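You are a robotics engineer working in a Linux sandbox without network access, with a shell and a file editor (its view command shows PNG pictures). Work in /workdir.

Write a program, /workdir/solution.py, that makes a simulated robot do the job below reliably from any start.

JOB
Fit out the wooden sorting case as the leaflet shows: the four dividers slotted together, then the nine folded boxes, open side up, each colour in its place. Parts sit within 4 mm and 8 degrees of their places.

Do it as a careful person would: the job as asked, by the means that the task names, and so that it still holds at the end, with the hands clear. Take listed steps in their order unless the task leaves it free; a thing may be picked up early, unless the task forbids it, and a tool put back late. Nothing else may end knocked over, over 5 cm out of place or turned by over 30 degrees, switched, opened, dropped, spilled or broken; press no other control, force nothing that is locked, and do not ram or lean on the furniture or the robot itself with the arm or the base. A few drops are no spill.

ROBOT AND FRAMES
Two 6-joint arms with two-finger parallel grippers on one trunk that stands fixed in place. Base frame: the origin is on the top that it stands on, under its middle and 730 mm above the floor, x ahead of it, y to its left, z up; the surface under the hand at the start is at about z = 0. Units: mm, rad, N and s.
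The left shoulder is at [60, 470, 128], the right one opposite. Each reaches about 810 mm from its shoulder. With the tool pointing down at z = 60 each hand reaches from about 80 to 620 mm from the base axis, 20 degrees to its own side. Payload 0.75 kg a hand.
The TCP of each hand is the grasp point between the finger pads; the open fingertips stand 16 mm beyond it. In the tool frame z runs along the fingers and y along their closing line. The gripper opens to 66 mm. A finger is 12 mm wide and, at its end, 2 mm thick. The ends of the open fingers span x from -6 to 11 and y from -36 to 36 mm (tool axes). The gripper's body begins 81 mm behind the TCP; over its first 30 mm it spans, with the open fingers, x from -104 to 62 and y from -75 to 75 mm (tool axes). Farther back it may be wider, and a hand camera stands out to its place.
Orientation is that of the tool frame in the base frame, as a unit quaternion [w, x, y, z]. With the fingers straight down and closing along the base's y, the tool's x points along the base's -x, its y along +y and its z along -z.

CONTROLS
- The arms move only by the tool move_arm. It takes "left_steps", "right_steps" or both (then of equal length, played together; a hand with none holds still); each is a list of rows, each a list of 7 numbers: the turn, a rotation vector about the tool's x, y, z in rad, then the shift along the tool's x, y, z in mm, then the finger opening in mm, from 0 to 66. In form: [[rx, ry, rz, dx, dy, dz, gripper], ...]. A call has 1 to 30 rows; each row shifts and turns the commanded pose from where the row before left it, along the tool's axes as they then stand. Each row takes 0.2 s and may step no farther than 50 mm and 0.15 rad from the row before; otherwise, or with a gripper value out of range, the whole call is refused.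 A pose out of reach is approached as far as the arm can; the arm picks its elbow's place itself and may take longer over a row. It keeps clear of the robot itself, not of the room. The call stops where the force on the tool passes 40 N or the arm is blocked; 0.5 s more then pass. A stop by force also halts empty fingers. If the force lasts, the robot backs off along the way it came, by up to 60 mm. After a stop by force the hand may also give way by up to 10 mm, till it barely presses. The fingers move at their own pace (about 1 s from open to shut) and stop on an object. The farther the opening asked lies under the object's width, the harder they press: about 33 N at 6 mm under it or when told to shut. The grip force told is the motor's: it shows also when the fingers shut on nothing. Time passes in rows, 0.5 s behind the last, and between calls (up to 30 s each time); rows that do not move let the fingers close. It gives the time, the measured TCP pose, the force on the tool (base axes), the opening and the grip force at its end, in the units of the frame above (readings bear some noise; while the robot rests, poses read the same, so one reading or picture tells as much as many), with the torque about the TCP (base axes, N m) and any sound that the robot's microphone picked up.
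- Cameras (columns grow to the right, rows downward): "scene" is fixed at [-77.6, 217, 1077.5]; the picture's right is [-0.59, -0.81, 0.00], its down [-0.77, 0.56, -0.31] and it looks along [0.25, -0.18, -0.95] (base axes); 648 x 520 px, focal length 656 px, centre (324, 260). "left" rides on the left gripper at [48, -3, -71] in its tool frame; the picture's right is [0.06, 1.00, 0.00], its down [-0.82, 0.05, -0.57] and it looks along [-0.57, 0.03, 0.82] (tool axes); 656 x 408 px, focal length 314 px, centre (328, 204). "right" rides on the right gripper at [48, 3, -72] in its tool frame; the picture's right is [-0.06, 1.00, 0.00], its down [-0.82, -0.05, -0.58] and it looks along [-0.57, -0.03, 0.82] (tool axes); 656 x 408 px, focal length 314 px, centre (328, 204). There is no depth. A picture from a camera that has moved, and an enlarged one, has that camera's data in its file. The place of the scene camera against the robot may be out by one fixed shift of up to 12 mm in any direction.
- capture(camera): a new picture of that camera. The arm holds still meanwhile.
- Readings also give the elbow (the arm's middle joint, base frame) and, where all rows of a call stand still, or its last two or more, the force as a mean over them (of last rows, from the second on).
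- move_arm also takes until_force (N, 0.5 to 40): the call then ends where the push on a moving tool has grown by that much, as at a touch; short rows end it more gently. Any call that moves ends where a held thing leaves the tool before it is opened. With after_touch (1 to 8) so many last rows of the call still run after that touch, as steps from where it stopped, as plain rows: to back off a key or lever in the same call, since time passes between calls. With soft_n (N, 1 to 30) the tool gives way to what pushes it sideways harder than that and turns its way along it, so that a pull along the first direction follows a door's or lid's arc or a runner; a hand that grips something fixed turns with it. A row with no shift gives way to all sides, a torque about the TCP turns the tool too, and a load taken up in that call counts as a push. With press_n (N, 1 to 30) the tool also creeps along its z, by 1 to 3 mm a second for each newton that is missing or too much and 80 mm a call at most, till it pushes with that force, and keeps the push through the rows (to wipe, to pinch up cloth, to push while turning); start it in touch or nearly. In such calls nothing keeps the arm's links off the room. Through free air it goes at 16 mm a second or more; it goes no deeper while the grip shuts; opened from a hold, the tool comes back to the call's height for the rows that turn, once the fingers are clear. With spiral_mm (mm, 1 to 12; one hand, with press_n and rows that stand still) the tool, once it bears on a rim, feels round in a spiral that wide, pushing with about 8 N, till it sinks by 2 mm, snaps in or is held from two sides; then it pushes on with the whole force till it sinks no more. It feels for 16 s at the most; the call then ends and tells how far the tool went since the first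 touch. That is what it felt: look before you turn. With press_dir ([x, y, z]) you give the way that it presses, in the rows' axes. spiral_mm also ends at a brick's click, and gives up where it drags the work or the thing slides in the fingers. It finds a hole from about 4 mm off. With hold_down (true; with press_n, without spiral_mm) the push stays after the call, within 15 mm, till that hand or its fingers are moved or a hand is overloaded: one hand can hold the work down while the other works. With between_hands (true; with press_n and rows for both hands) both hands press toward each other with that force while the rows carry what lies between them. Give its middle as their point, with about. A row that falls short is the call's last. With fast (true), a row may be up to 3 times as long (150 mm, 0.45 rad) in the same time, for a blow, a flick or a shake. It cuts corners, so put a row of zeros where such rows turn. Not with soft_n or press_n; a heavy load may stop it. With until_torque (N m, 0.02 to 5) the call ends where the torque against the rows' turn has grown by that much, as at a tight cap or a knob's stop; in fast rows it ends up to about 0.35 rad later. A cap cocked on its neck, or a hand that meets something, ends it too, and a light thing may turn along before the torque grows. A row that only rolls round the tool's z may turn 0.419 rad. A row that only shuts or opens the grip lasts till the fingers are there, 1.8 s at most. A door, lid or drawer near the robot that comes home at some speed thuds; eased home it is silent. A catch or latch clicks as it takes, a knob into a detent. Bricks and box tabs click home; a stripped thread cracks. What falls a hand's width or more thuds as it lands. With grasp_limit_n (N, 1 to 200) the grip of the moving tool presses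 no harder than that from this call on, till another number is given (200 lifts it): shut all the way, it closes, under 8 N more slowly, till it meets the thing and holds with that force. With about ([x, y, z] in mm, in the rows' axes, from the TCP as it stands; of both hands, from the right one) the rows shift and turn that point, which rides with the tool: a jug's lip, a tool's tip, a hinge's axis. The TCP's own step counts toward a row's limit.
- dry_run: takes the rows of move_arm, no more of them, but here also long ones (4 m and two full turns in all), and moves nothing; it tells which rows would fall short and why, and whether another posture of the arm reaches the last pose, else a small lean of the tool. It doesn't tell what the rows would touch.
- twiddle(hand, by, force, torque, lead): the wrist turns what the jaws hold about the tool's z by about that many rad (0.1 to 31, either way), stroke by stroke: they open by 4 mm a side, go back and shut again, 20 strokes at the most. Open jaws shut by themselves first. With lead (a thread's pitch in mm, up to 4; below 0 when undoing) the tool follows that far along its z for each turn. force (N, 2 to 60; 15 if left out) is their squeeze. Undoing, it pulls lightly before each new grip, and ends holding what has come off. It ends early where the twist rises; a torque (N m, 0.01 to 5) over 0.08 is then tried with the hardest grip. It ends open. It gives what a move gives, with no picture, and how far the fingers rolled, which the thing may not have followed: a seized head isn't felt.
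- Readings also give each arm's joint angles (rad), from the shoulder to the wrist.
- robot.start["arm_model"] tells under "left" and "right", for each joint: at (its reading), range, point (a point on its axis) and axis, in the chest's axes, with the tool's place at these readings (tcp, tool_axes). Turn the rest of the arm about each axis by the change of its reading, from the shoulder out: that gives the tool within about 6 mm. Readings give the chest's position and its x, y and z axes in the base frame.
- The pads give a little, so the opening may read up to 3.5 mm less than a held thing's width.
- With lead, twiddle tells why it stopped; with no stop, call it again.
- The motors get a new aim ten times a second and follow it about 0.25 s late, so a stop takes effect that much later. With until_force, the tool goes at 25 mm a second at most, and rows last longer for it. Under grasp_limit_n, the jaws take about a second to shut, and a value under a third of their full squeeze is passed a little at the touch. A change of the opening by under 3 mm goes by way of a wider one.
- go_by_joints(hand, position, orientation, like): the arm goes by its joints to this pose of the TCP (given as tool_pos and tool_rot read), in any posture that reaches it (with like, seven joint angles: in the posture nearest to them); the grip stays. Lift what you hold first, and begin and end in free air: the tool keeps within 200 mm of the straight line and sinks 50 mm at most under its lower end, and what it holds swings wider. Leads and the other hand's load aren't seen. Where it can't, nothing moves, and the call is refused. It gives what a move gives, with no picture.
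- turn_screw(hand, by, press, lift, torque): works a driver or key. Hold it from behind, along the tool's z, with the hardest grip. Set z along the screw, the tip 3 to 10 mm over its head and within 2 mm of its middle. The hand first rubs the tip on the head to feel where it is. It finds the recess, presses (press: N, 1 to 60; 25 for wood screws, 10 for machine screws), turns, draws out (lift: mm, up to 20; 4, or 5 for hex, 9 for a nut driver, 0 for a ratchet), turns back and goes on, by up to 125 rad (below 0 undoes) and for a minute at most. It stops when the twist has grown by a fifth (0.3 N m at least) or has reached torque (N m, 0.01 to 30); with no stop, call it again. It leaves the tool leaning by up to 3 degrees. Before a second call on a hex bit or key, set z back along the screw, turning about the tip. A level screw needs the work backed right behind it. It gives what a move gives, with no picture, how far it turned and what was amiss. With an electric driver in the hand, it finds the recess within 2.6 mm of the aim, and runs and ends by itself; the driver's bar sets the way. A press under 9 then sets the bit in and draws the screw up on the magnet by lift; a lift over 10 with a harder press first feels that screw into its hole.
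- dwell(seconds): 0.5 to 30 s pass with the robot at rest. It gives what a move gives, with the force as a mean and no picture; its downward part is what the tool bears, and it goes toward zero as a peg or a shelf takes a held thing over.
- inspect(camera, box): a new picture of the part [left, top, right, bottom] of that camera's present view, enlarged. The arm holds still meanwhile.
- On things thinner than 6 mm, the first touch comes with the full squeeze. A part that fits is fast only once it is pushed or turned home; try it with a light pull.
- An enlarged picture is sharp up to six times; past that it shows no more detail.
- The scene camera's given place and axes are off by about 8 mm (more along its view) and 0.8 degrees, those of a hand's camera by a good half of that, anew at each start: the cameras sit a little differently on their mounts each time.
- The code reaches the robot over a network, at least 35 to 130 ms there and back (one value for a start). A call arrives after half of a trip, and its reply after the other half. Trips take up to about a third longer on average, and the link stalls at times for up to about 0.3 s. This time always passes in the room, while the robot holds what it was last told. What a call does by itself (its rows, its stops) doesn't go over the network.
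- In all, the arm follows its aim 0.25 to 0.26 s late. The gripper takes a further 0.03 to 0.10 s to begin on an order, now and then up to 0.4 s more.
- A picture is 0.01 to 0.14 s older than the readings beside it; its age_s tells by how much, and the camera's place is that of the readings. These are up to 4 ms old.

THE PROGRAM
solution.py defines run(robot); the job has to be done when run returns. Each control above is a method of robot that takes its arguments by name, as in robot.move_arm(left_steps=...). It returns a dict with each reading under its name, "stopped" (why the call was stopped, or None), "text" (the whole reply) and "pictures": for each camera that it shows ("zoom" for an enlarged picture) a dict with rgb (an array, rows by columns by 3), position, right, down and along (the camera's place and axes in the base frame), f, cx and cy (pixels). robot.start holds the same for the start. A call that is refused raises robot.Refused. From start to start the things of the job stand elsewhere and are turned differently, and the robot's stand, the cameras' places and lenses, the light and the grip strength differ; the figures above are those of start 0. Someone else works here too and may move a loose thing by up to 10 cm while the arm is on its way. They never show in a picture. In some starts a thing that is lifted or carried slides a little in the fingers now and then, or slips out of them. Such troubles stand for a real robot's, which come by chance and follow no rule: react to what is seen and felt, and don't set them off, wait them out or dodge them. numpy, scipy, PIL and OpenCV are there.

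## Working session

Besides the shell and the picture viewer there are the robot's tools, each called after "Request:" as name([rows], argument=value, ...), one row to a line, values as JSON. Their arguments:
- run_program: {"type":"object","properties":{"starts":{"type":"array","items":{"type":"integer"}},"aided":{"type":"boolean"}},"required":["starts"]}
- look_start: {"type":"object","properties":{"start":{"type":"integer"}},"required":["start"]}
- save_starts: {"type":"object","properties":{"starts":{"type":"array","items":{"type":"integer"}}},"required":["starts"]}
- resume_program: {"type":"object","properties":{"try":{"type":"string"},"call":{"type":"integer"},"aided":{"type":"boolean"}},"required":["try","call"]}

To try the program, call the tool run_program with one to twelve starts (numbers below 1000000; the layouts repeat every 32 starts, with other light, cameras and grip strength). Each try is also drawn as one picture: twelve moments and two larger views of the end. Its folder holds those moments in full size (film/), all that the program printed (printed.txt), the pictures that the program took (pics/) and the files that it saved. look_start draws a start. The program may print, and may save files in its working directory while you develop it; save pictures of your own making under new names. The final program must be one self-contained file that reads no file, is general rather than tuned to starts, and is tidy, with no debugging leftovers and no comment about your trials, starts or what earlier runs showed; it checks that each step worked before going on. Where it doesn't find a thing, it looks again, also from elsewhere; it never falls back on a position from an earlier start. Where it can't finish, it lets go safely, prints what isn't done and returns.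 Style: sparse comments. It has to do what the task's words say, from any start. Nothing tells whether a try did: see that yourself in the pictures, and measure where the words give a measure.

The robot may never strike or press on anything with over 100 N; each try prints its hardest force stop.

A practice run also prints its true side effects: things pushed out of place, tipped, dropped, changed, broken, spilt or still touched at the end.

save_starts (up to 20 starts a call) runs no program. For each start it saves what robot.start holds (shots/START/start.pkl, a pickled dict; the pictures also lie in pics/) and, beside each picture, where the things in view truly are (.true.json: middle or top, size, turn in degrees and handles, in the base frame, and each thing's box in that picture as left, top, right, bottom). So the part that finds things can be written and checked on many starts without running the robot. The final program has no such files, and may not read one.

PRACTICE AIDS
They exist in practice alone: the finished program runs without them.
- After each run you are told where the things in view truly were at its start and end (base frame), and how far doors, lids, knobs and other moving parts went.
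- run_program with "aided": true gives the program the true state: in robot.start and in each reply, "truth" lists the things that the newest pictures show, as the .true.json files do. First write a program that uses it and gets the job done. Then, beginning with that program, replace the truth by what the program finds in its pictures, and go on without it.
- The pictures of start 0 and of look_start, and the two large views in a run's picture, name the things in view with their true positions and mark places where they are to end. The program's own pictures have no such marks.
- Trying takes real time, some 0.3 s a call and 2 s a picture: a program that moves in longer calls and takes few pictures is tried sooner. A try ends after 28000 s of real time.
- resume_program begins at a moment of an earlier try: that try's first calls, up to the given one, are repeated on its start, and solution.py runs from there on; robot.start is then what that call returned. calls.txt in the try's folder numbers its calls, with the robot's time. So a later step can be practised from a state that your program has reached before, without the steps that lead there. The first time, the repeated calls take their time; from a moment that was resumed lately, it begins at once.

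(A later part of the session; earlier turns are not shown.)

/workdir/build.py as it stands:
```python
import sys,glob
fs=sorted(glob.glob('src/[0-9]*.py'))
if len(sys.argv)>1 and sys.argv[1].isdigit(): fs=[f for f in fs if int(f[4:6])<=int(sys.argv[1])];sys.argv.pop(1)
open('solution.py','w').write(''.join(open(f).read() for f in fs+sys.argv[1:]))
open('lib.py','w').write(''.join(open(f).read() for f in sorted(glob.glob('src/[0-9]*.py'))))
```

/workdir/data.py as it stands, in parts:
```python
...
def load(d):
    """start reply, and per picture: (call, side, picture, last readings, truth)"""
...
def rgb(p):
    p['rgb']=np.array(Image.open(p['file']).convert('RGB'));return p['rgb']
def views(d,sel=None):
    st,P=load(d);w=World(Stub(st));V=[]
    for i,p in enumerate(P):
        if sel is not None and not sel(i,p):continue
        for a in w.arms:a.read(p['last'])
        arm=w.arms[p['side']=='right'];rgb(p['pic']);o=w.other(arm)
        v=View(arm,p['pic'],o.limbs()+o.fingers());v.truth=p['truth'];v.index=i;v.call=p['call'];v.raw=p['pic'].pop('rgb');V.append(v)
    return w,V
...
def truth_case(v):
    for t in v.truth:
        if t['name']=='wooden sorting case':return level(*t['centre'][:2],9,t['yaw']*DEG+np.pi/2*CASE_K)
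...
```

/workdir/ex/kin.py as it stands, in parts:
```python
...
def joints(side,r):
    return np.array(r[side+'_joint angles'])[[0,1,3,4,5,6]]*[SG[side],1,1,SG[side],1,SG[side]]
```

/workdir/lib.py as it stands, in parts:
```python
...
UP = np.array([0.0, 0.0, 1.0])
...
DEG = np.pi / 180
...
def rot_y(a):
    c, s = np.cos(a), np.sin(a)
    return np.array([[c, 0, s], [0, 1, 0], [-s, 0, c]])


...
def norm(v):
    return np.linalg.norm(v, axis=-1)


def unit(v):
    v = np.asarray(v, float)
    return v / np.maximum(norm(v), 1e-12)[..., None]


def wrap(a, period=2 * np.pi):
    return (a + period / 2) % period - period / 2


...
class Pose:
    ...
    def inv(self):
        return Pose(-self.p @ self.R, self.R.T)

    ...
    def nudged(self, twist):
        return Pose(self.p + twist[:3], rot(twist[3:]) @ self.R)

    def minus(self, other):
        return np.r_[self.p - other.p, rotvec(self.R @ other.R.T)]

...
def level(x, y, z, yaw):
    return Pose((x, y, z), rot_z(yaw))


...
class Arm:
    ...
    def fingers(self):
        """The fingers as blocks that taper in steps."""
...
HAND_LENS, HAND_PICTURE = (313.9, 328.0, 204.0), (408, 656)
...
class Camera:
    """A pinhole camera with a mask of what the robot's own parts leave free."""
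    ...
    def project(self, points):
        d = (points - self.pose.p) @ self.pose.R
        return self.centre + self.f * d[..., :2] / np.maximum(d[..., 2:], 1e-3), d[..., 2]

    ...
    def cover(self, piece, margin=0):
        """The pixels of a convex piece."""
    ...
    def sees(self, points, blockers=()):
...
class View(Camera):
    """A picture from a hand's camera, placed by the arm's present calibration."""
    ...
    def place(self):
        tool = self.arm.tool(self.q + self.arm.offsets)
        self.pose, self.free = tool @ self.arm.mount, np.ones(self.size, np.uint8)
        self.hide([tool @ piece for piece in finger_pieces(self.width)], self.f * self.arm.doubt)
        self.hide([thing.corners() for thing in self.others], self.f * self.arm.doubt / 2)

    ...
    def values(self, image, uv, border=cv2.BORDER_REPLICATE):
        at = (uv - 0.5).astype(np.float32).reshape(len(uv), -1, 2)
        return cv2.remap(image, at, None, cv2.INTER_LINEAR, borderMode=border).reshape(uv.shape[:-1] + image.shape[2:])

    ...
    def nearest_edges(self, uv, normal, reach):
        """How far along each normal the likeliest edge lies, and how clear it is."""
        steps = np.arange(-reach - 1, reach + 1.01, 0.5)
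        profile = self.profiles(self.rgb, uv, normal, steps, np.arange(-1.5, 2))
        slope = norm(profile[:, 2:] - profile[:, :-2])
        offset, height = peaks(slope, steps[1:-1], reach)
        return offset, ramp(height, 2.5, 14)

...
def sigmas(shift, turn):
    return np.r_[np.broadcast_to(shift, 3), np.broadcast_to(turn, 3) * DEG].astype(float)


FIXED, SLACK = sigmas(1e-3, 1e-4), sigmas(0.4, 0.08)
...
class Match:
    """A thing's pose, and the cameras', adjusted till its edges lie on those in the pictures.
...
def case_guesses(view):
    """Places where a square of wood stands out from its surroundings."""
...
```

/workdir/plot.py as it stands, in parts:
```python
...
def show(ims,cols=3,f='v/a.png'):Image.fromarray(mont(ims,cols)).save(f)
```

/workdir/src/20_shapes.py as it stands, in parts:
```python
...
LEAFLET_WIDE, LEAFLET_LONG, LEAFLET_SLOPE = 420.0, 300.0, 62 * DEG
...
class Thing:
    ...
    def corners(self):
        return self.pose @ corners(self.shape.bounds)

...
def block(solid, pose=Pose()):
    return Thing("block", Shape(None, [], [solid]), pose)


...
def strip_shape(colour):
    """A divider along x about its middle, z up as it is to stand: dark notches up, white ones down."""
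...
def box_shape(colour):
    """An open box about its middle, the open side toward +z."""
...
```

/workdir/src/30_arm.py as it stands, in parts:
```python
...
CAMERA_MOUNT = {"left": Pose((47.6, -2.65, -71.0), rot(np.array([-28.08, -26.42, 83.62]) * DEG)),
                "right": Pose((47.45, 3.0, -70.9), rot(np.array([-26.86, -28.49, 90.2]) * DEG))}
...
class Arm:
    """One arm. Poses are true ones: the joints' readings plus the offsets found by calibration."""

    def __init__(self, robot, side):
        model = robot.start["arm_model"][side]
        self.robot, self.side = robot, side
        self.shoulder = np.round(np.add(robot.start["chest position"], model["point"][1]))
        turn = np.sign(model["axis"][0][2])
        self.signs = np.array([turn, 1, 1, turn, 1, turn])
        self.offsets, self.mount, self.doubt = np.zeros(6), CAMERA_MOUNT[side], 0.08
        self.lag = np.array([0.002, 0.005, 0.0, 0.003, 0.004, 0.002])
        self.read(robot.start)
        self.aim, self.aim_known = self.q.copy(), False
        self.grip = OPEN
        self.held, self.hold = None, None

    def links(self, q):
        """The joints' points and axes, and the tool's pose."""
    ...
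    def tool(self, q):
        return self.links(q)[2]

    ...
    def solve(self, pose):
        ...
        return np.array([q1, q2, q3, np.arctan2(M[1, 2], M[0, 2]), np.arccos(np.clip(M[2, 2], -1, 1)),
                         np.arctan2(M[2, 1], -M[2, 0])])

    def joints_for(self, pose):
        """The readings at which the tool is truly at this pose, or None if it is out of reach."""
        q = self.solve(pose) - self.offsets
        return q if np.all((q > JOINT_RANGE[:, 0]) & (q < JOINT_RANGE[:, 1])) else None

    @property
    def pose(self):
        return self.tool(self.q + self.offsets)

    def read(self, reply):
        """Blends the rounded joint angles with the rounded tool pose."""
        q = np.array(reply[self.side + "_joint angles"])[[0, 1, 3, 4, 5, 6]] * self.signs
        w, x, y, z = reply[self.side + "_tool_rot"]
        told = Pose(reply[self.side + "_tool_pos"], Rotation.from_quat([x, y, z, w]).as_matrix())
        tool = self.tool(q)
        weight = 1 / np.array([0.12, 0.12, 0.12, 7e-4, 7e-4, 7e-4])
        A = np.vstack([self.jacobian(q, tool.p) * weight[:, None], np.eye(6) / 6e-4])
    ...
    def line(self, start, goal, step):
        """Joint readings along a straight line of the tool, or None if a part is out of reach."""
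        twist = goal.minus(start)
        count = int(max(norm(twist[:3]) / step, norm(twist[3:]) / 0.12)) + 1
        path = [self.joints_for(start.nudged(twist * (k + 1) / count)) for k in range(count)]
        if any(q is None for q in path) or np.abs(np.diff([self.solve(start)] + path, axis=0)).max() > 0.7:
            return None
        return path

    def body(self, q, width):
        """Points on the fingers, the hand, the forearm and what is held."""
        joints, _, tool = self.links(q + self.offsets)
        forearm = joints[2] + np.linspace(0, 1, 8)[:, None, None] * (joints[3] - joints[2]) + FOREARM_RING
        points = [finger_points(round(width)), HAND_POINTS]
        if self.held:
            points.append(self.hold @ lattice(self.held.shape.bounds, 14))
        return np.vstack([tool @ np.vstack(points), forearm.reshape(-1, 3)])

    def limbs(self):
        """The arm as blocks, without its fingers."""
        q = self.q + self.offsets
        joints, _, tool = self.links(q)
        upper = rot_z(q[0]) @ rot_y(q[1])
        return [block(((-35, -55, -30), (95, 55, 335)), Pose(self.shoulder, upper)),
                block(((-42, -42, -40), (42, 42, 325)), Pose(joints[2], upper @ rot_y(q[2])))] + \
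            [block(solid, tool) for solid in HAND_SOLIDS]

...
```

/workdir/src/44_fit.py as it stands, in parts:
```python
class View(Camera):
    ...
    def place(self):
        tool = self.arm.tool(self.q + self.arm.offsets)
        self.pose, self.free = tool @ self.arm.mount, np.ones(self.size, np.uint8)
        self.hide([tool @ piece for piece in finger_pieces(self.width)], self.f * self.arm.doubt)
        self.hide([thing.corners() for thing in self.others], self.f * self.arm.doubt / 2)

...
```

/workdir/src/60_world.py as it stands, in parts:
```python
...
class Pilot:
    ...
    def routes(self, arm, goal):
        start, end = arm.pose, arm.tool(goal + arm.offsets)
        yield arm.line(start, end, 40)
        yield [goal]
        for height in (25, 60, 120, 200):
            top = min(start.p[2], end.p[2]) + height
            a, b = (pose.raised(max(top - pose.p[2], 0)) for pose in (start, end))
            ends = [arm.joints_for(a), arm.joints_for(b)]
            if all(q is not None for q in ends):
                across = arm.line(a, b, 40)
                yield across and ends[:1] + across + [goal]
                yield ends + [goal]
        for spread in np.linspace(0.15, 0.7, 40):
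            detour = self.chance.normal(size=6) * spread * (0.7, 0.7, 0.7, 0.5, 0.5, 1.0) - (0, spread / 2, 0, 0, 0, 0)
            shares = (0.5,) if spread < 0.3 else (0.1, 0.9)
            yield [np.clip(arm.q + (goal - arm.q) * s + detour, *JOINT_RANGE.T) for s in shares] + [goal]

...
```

```bash
cd /workdir && python - <<'E'
s=open('src/30_arm.py').read()
s=s.replace('''        self.offsets, self.mount, self.doubt = np.zeros(6), CAMERA_MOUNT[side], 0.08''','''        self.base, self.offsets, self.mount, self.doubt = Pose(), np.zeros(6), CAMERA_MOUNT[side], 0.08''')
s=s.replace('''        q = self.solve(pose) - self.offsets
''','''        q = self.solve(self.base.inv() @ pose) - self.offsets
''')
s=s.replace('''    @property
    def pose(self):
        return self.tool(self.q + self.offsets)
''','''    def true(self, q):
        return self.base @ self.tool(q + self.offsets)

    @property
    def pose(self):
        return self.true(self.q)
''')
s=s.replace("np.diff([self.solve(start)] + path, axis=0)","np.diff([self.solve(self.base.inv() @ start)] + path, axis=0)")
s=s.replace("return np.vstack([tool @ np.vstack(points), forearm.reshape(-1, 3)])","return self.base @ np.vstack([tool @ np.vstack(points), forearm.reshape(-1, 3)])")
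s=s.replace("Pose(self.shoulder, upper)),","self.base @ Pose(self.shoulder, upper)),").replace("Pose(joints[2], upper @ rot_y(q[2])))]","self.base @ Pose(joints[2], upper @ rot_y(q[2])))]").replace("[block(solid, tool) for","[block(solid, self.pose) for").replace("        joints, _, tool = self.links(q)\n        upper","        joints = self.links(q)[0]\n        upper")
s=s.replace("Poses are true ones: the joints' readings plus the offsets found by calibration.","Its true pose follows from the joints' readings and the errors found by calibration.")
open('src/30_arm.py','w').write(s)
for f in('src/44_fit.py','src/60_world.py'):
    s=open(f).read();s=s.replace("self.arm.tool(self.q + self.arm.offsets)","self.arm.true(self.q)").replace("arm.tool(goal + arm.offsets)","arm.true(goal)");open(f,'w').write(s)
E
python build.py; python - <<'E'
from data import *
w,V=views('runs/011_start7',lambda i,p:i in(0,1,2,3,4,22))
m=np.max([v.raw for v in V[:3]],0)
g=lambda a:(255*(a/255.)**.6).astype(np.uint8)
z=lambda a:cv2.resize(g(a[100:200,150:290]),None,fx=4.6,fy=4.1,interpolation=cv2.INTER_CUBIC)
show([g(m),z(m),z(V[3].raw),g(V[5].raw)],2)
E
```

```text
(no output)
```

View /workdir/v/a.png

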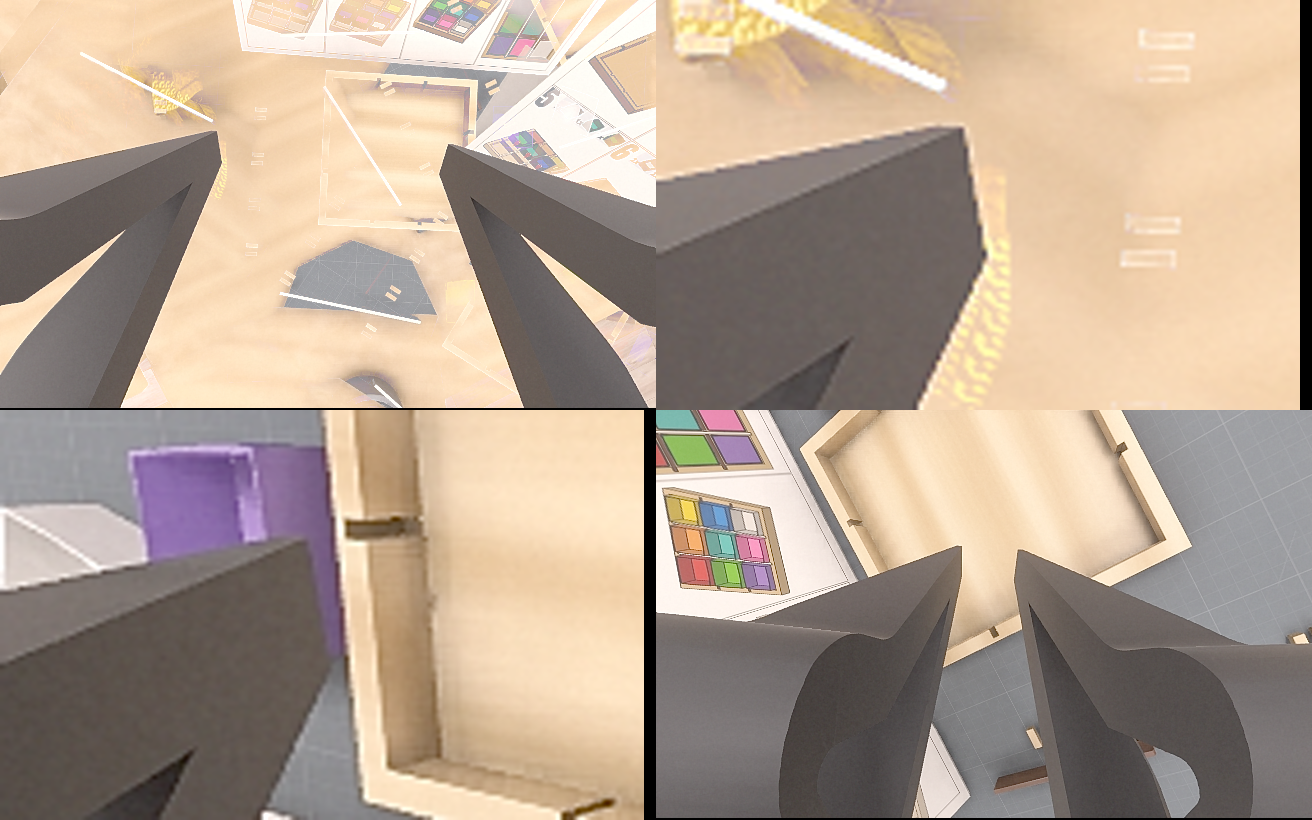

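```bash
cd /workdir && cat > src/65_calib.py <<'E'


# ---------------------------------------------------------------- calibration

def cross_matrix(v):
    return np.cross(np.eye(3), v)


class Calibration:
    """Finds the errors of each arm's foot, joints and camera mount from sightings of the case and the fingers."""

    DOUBT = np.r_[sigmas(1.5, (0.35, 0.35, 0.01)), np.array([1.2, 0.6, 0.6, 2.5, 1.0, 3.0]) * DEG, sigmas(4, 0.35)]

    def __init__(self, world):
        self.world, self.errors = world, np.zeros((2, 18))
        self.sightings, self.mounts, self.misfits = [], {}, np.zeros(0)

    def columns(self, arm):
        first = 18 * self.world.arms.index(arm)
        return slice(first, first + 18)

    def jacobian(self, arm, q):
        """How the camera moves against the case with all errors, and with the case's own place."""
        tool = arm.true(q)
        eye = tool @ arm.mount.p
        J = np.zeros((6, 39))
        own = J[:, self.columns(arm)]
        own[:, :6] = np.eye(6)
        own[:3, 3:6] = -cross_matrix(eye - arm.shoulder)
        own[:, 6:12] = arm.jacobian(q + arm.offsets, eye)
        own[:3, 12:15] = own[3:, 15:] = tool.R
        J[0, 36] = J[1, 37] = -1
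        J[:, 38] = -np.r_[np.cross(UP, eye - self.world.case.pose.p), UP]
        return J

    @staticmethod
    def weight(match, slack):
        return np.linalg.inv(np.linalg.inv(match.information[6:, 6:] + np.diag(sigmas(50, 10) ** -2)) + np.diag(slack ** 2))

    def add_case(self, match):
        view, case = match.views[0], self.world.case
        case.pose = case.pose or match.pose
        self.sightings.append((view.arm, view.q, match.pose.inv() @ view.pose, self.weight(match, sigmas(0.3, 0.05))))

    def add_fingers(self, match):
        self.mounts[match.views[0].arm] = match.views[0].pose, self.weight(match, sigmas(0.15, 0.05))

    def solve(self):
        case, prior = self.world.case, np.r_[self.DOUBT, self.DOUBT, 1e3, 1e3, 10] ** -2.0
        for tolerance in (1e6, 1e4, 300, 50, 30, 30):
            H, b, misfits = np.diag(prior), -prior * np.r_[self.errors.ravel(), 0, 0, 0], []
            for arm, q, camera, weight in self.sightings:
                J, off = self.jacobian(arm, q), (case.pose @ camera).minus(arm.true(q) @ arm.mount)
                misfits.append(off @ weight @ off)
                weighted = J.T @ weight / (1 + misfits[-1] / tolerance)
                H, b = H + weighted @ J, b + weighted @ off
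            for arm, (mount, weight) in self.mounts.items():
                at = slice(self.columns(arm).stop - 6, self.columns(arm).stop)
                H[at, at] += weight
                b[at] += weight @ mount.minus(arm.mount)
            change = np.linalg.solve(H, b)
            self.errors += change[:36].reshape(2, 18)
            if case.pose:
                case.pose = case.pose.nudged(np.r_[change[36:38], 0, 0, 0, change[38]])
            for arm, error in zip(self.world.arms, self.errors):
                arm.base = Pose(arm.shoulder).nudged(error[:6]) @ Pose(-arm.shoulder)
                arm.offsets, arm.mount = error[6:12].copy(), CAMERA_MOUNT[arm.side].nudged(error[12:])
        self.information, self.misfits = H, np.array(misfits)
E
python build.py; cat > ex/t7.py <<'E'
import sys;sys.path.insert(0,'.')
from data import *
def calibrated(d,fing=False):
    w,V=views(d);c=Calibration(w)
    for v in V:
        T=truth_case(v)
        if T is None or v.width<60:continue
        G=[g for g in case_guesses(v) if norm(g.p-T.p)<60]
        M=[Match(w.case.at(g@level(0,0,0,np.round((T.yaw+np.pi/2-g.yaw)/(np.pi/2))*np.pi/2)),[v],FIXED,sigmas(25,4),outline=(20,12,6),edges=(4,3,2,1.5)) for g in G[:1]]
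        if M and M[0].support>.85:c.add_case(M[0])
    c.solve()
    for a in w.arms:a.doubt=.015
    for v in V:v.place()
    return w,V,c
if __name__=='__main__':
  D=[]
  for d in sys.argv[1:]:
    w,V,c=calibrated(d);print(c.misfits.round(0),w.case.pose.p,w.case.pose.yaw/DEG)
    P=np.linalg.inv(c.information)
    for k,a in enumerate(w.arms):
        vs=[v for v in V if v.arm is a];mx=np.max([v.raw for v in vs[:5]],0)
        print(c.errors[k]*np.r_[1,1,1,[57.3]*9,1,1,1,[57.3]*3])
        D.append(dict(side=a.side,mount=a.mount,P=P[18*k+12:18*k+18,18*k+12:18*k+18],ims=[(np.mean([v.width for v in vs[:5]]),mx)]+[(v.width,v.raw) for v in vs if v.width<60]))
  pickle.dump(D,open('ex/fing.pkl','wb'))
E
python ex/t7.py runs/011_start{0,3,7,16}
cat > ex/t8.py <<'E'
import sys;sys.path.insert(0,'.')
from data import *
from scipy.optimize import least_squares
D=pickle.load(open('ex/fing.pkl','rb'))
# A tip outer +x, B root outer +x, C tip inner +x, D tip inner -x, E root inner -x
G0=np.array([[8.4,2.4,16.8],[15.2,13.7,-12.6],[8.4,0,16.8],[-2.2,0,16.8],[-13,2.7,-18.5]]);ED=[(0,1,.06,1),(2,3,.15,.85),(3,4,.05,1)]
def pts(G,w):
    P=[];T=[]
    for s in(-1,1):
        for a,b,t0,t1 in ED:
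            t=np.linspace(t0,t1,10 if a==2 else 24)[:,None];P.append((G[a]+(G[b]-G[a])*t+(0,w/2,0))*(1,s,1));T.append(np.tile(unit(G[b]-G[a])*(1,s,1),(len(t),1)))
    return np.vstack(P),np.vstack(T)
VS=[]
for k,d in enumerate(D):
    for wd,im in d['ims']:
        v=View.__new__(View);Camera.__init__(v,d['mount'],HAND_LENS,HAND_PICTURE);v.rgb=cv2.GaussianBlur(im.astype(np.float32),(0,0),.7);v.raw=im;VS.append((k,wd,v))
W=[np.linalg.cholesky(np.linalg.inv(d['P'])).T for d in D]
x=np.zeros(15+6*len(D)+len(VS))
def state(x):return G0+x[:15].reshape(5,3),[d['mount'].nudged(e) for d,e in zip(D,x[15:15+6*len(D)].reshape(-1,6))],x[15+6*len(D):]
for reach in(8,5,3,2):
    G,M,dw=state(x);O=[]
    for (k,wd,v),e in zip(VS,dw):
        v.pose=M[k];P,T=pts(G,wd+e);uv,_=v.project(P);n=unit(v.project(P+.1*T)[0]-uv)[:,::-1]*(-1,1);off,wt=v.nearest_edges(uv,n,reach)
        O.append((n,(uv*n).sum(1)+off,wt*v.sees(P)))
    def f(x):
        G,M,dw=state(x);R=[]
        for (k,wd,v),(n,c,wt),e in zip(VS,O,dw):
            v.pose=M[k];R.append(((v.project(pts(G,wd+e)[0])[0]*n).sum(1)-c)*wt)
        return np.r_[np.concatenate(R),x[:15]/2,np.concatenate([w@e for w,e in zip(W,x[15:15+6*len(D)].reshape(-1,6))]),dw/.15]
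    r=least_squares(f,x,loss='soft_l1',f_scale=max(.5,reach/4),x_scale='jac',max_nfev=6);x=r.x
    print(reach,np.median(abs(r.fun[:len(VS)*116])))
G,M,dw=state(x);print(G);print(x[15:15+6*len(D)].reshape(-1,6)*[1,1,1,57,57,57]);print(dw,np.array([w for k,w,v in VS]))
print(np.median(r.fun[:len(VS)*116].reshape(-1,116),0)[:58])
E
python ex/t8.py
```

```text
[ 2.  6.  2.  1.  1.  2.  2.  1.  9.  2. 29.  8.  6.  1.  1.  2.  1.  0.  3.  1.  1.  1.] [280.64  83.88   9.  ] 0.28271799527017594
[ 0.03 -1.11  0.63  0.2  -0.25 -0.   -0.32  0.13  0.28  1.72 -0.3   1.65 -5.47 -3.06 -3.13  0.37 -0.22  0.03]
[-0.03  1.11  1.19 -0.22  0.36  0.    0.67 -0.39 -0.01 -1.05 -1.23  0.02  3.14 -0.21 -4.49  0.19 -0.    0.  ]
[ 5.  8.  4. 15.  3.  6.  6.  3.  2.  1. 17.  4.] [241.34 -28.99   9.  ] 84.84150240389707
[ 0.03 -1.15  1.08  0.54 -0.48 -0.   -0.87  0.84 -0.96  1.25 -1.03  0.43  3.44 -0.67 -6.13 -0.22  0.24  0.  ]
[-0.03  1.15 -0.5  -0.13 -0.09  0.    1.22 -0.05 -0.31 -4.28 -0.1   4.98 -0.73  0.42 -0.37  0.01 -0.38  0.06]
[ 7.  3.  2.  2.  1.  2.  0.  2.  2.  5.  3.  4.  0.  1.  2.  0.  0.  1.  1.  1.  2. 11.  1.] [351.29 -13.21   9.  ] 1.5120971337959626
[-0.08 -0.52  1.74  0.23 -0.03 -0.   -0.73 -0.11  0.18  1.58 -0.22 -2.35 -3.4  -1.33  4.52 -0.07  0.02 -0.03]
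[ 0.08  0.52  0.68  0.03 -0.62 -0.   -0.12  0.56  0.13 -0.27  1.07 -0.43  3.99 -0.71 -3.34  0.18 -0.52 -0.  ]
[ 4.  5.  6. 64.  2.  1.  2.  3.  8.  3. 11.  7. 15.  2. 21.  2.  4.  0.  1.  2.  2.  1.  7.  1.  2.  2.  1.] [318.89  87.98   9.  ] 1.204107071434484
[-0.    1.66  1.28  0.01  0.09  0.    0.72 -0.14 -0.04 -2.92 -0.27  3.33 -3.2   4.36  1.3   0.02 -0.4   0.01]
[ 0.   -1.66  0.35  0.01 -0.11 -0.   -0.74 -0.22  0.42  1.41  0.24 -2.5   3.3   1.16 -1.43  0.02  0.14 -0.05]
8 0.37160522900072124
5 0.09973750879416343
3 0.08881867020403433
2 0.08668375050606869
[[  8.39   1.79  16.53]
 [ 14.27  15.04 -13.17]
 [  8.38  -0.03  17.09]
 [ -1.64  -0.11  16.99]
 [-14.05   3.34 -17.43]]
[[ 0.19 -0.4   0.66 -0.01 -0.01 -0.21]
 [ 0.02  0.05 -0.25  0.    0.    0.25]
 [ 0.19 -0.31  0.27 -0.1  -0.    0.09]
 [-0.12 -0.31 -1.86  0.1   0.    0.43]
 [-0.25 -0.03 -0.37 -0.01  0.01  0.07]
 [-0.02 -0.08  0.11 -0.    0.    0.23]
 [-0.18 -0.27 -0.17 -0.01  0.01 -0.05]
 [ 0.12 -0.85 -0.01  0.   -0.   -0.66]]
[-0.02  0.15 -0.05 -0.05  0.11 -0.04  0.    0.    0.02 -0.    0.01  0.03 -0.01 -0.01  0.08  0.01 -0.    0.13  0.    0.   -0.09 -0.03 -0.02 -0.08] [66.1 39.9 16.1 66.1 39.9 16.1 66.  40.  16.  66.  40.  16.  66.  40.  15.9 66.  40.  15.9 66.  40.  16.1 66.  40.  16.1]
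[-0.01  0.01 -0.01 -0.05 -0.03 -0.03 -0.06 -0.08 -0.04 -0.03 -0.02 -0.05 -0.03 -0.04  0.   -0.02  0.   -0.    0.02  0.01 -0.   -0.    0.01  0.02  0.01 -0.01  0.01  0.02  0.01  0.04  0.03  0.03  0.01
 -0.03 -0.02 -0.02 -0.03 -0.03 -0.02 -0.01 -0.01 -0.01 -0.   -0.01 -0.    0.01  0.    0.01  0.   -0.01 -0.01 -0.04 -0.06 -0.01 -0.03  0.02 -0.01 -0.02]
```

```bash
cd /workdir && cat > ex/t9.py <<'E'
import sys;sys.path.insert(0,'.');sys.path.insert(0,'ex')
from data import *
from t7 import calibrated
def truth_things(w,truth):
    T=[]
    for t in truth:
        n=t['name'];p=level(*t['centre'],t['yaw']*DEG)
        if 'card' in n:T.append((Thing(n,box_shape(n.split()[0]),p),t['tilt']))
        elif 'divider' in n:T.append((Thing(n,strip_shape(n.split()[0]),p),t['tilt']))
        elif 'board' in n:w.mat.pose=level(*t['centre'][:2],0,t['yaw']*DEG+np.pi/2)
        elif 'leaflet' in n:w.leaflet.pose=level(*t['centre'][:2],9,t['yaw']*DEG+np.pi/2)@Pose((-97,0,0),rot_y(-LEAFLET_SLOPE))
    return T
if __name__=='__main__':
  R=[]
  for d in sys.argv[1:]:
    w,V,c=calibrated(d)
    for v in V:truth_things(w,v.truth)
    for v in V:
        T=truth_things(w,v.truth);alls=[t for t,_ in T]+[w.case,w.leaflet];cov={id(t):v.cover(t.corners(),6) for t in alls}
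        rec={}
        def px(m):
            p=v.rgb[(m>0)&(v.free>0)];return p[np.random.permutation(len(p))[:300]] if len(p)>15 else None
        for t,tilt in T:
            if tilt or norm(t.pose.p-v.pose.p)>620:continue
            m=Match(t,[v],sigmas(2,1),edges=(4,3,2))
            if m.support<.55 or m.count<25:continue
            k=cv2.erode(m.views[0].cover(m.thing.corners()),np.ones((3,3)))
            for o in alls:
                if o is not t:k&=1-cov[id(o)]
            rec[t.name+str(len(rec))]=px(k)
        rest=1-np.max(list(cov.values()),0)
        for f in w.fixtures:rest&=1-v.cover(f.corners(),10)
        rec['mat ']=px(cv2.erode(v.cover(w.mat.corners()),np.ones((15,15)))&rest)
        k=cv2.erode(v.cover(w.case.corners()),np.ones((5,5)))
        for t,_ in T:k&=1-cov[id(t)]
        rec['wood ']=px(k)
        rec['table ']=px(v.cover(block(((0,-520,-1),(560,520,0))).corners())&(1-v.cover(w.mat.corners(),6))&rest)
        R.append((d,v.arm.side,v.index,{k:p for k,p in rec.items() if p is not None}))
  pickle.dump(R,open('ex/col.pkl','wb'))
E
python ex/t9.py runs/011_start{0,3,7,16}; cat > ex/t10.py <<'E'
import sys;sys.path.insert(0,'.')
from data import *
R=pickle.load(open('ex/col.pkl','rb'))
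import collections
G=collections.defaultdict(list)
for d,s,i,r in R:
    if 'mat ' in r:G[d[-7:],s].append(np.median(r['mat '],0))
WB={}
for k,m in G.items():
    m=np.array(m);c=m/m[:,1:2];WB[k]=np.median(c,0);print(k,np.median(c,0),c.std(0)*100,np.percentile(m[:,1],[0,10,50,90,100]))
C=collections.defaultdict(list)
for d,s,i,r in R:
    if 'mat ' not in r:continue
    ref=np.median(r['mat '],0)[1]
    for k,p in r.items():
        n=k.split()[0]+('D' if 'div' in k else '');p=p/WB[d[-7:],s]*[.92,1,1.06]
        h=cv2.cvtColor((p/255).astype(np.float32)[None],cv2.COLOR_RGB2HSV)[0];C[n].append(np.c_[h,h[:,2]*255/ref])
for n,c in sorted(C.items()):
    c=np.vstack(c);h=c[:,0];m=np.angle(np.exp(1j*h*DEG).mean())/DEG;h=m+wrap(h-m,360);q=[1,5,50,95,99]
    print('%7s'%n,len(c),np.percentile(h,q).round(),np.percentile(c[:,1],q),np.percentile(c[:,2],q),np.percentile(c[:,3],q))
E
python ex/t10.py
```

```text
('_start0', 'left') [0.96 1.   1.02] [0.43 0.   0.4 ] [ 70.1   79.47  88.83  96.73 105.76]
('_start0', 'right') [0.98 1.   1.01] [0.63 0.   0.46] [101.67 115.3  121.9  134.25 144.98]
('_start3', 'left') [1.01 1.   1.05] [0.58 0.   0.46] [ 89.93  92.13  99.89 112.74 131.03]
('_start3', 'right') [0.84 1.   1.15] [0.46 0.   0.72] [ 87.36  92.18 107.27 119.19 131.23]
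('_start7', 'left') [0.99 1.   1.03] [0.39 0.   0.38] [ 93.63 103.14 110.92 119.06 122.62]
('_start7', 'right') [0.93 1.   1.06] [0.41 0.   0.67] [ 82.93  95.28 108.82 116.95 147.19]
('start16', 'left') [0.89 1.   1.07] [0.32 0.   0.32] [ 97.79 103.19 112.23 126.55 147.82]
('start16', 'right') [0.97 1.   1.03] [0.68 0.   0.49] [ 70.31  80.6   98.29 106.06 113.13]
   blue 14371 [-150. -148. -145. -141. -140.] [0.59 0.66 0.75 0.85 0.88] [0.34 0.4  0.6  0.9  0.98] [0.85 0.98 1.46 2.14 2.31]
  darkD 31878 [-152.    8.   18.   27.   32.] [0.05 0.12 0.33 0.54 0.62] [0.12 0.14 0.24 0.52 0.61] [0.31 0.36 0.55 1.18 1.38]
  green 10800 [89. 91. 95. 98. 99.] [0.55 0.68 0.79 0.92 0.96] [0.3  0.35 0.54 0.87 0.96] [0.78 0.93 1.32 1.92 2.06]
    mat 55200 [-323. -162. -154. -148. -141.] [0.07 0.11 0.13 0.15 0.27] [0.24 0.3  0.43 0.56 0.66] [0.62 0.79 1.06 1.22 1.45]
 orange 11100 [21. 22. 26. 34. 38.] [0.53 0.58 0.73 0.84 0.89] [0.37 0.43 0.72 0.93 0.98] [1.   1.16 1.7  2.12 2.23]
   pink 14400 [-57. -38. -28. -22. -17.] [0.32 0.42 0.56 0.69 0.72] [0.41 0.48 0.75 0.95 1.01] [1.11 1.3  1.84 2.44 2.65]
 purple 19800 [-102. -100.  -98.  -92.  -90.] [0.34 0.4  0.46 0.57 0.6 ] [0.3  0.35 0.52 0.86 0.95] [0.76 0.87 1.26 1.95 2.12]
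    red 10500 [-3. -1.  1.  3.  7.] [0.48 0.61 0.7  0.81 0.87] [0.34 0.39 0.6  0.91 0.93] [0.84 0.99 1.41 2.05 2.15]
  table 49061 [31. 33. 35. 46. 63.] [0.2  0.26 0.35 0.4  0.41] [0.4  0.63 0.84 0.98 1.03] [1.   1.61 2.01 2.38 2.64]
   teal 9300 [157. 168. 176. 177. 184.] [0.32 0.46 0.57 0.69 0.73] [0.31 0.37 0.54 0.71 0.8 ] [0.81 0.93 1.25 1.71 1.85]
  white 10489 [-137.  -90.   35.  194.  206.] [0.   0.01 0.03 0.13 0.2 ] [0.47 0.52 0.72 0.95 1.05] [1.11 1.25 1.68 2.24 2.47]
 whiteD 20650 [ 11.  15.  45. 207. 213.] [0.01 0.01 0.04 0.12 0.23] [0.2  0.3  0.71 1.02 1.04] [0.51 0.76 1.65 2.42 2.6 ]
   wood 47842 [30. 33. 37. 61. 86.] [0.12 0.18 0.31 0.44 0.52] [0.31 0.4  0.83 1.   1.04] [0.8  1.02 2.01 2.37 2.55]
 yellow 12600 [45. 46. 49. 55. 66.] [0.5  0.67 0.84 0.98 1.  ] [0.38 0.45 0.68 0.98 1.  ] [0.93 1.09 1.57 2.23 2.31]
```

```bash
cd /workdir && python - <<'E'
from data import *
ims=[]
for d,idx in(('runs/011_start7',(36,38)),('runs/011_start0',(36,38)),('runs/011_start3',(13,36))):
    w,V=views(d,lambda i,p:i in idx)
    ims+=[cv2.resize(v.raw[:200,210:450],None,fx=2.4,fy=2.4,interpolation=cv2.INTER_CUBIC) for v in V]
show(ims,3)
E
```

```text
(no output)
```

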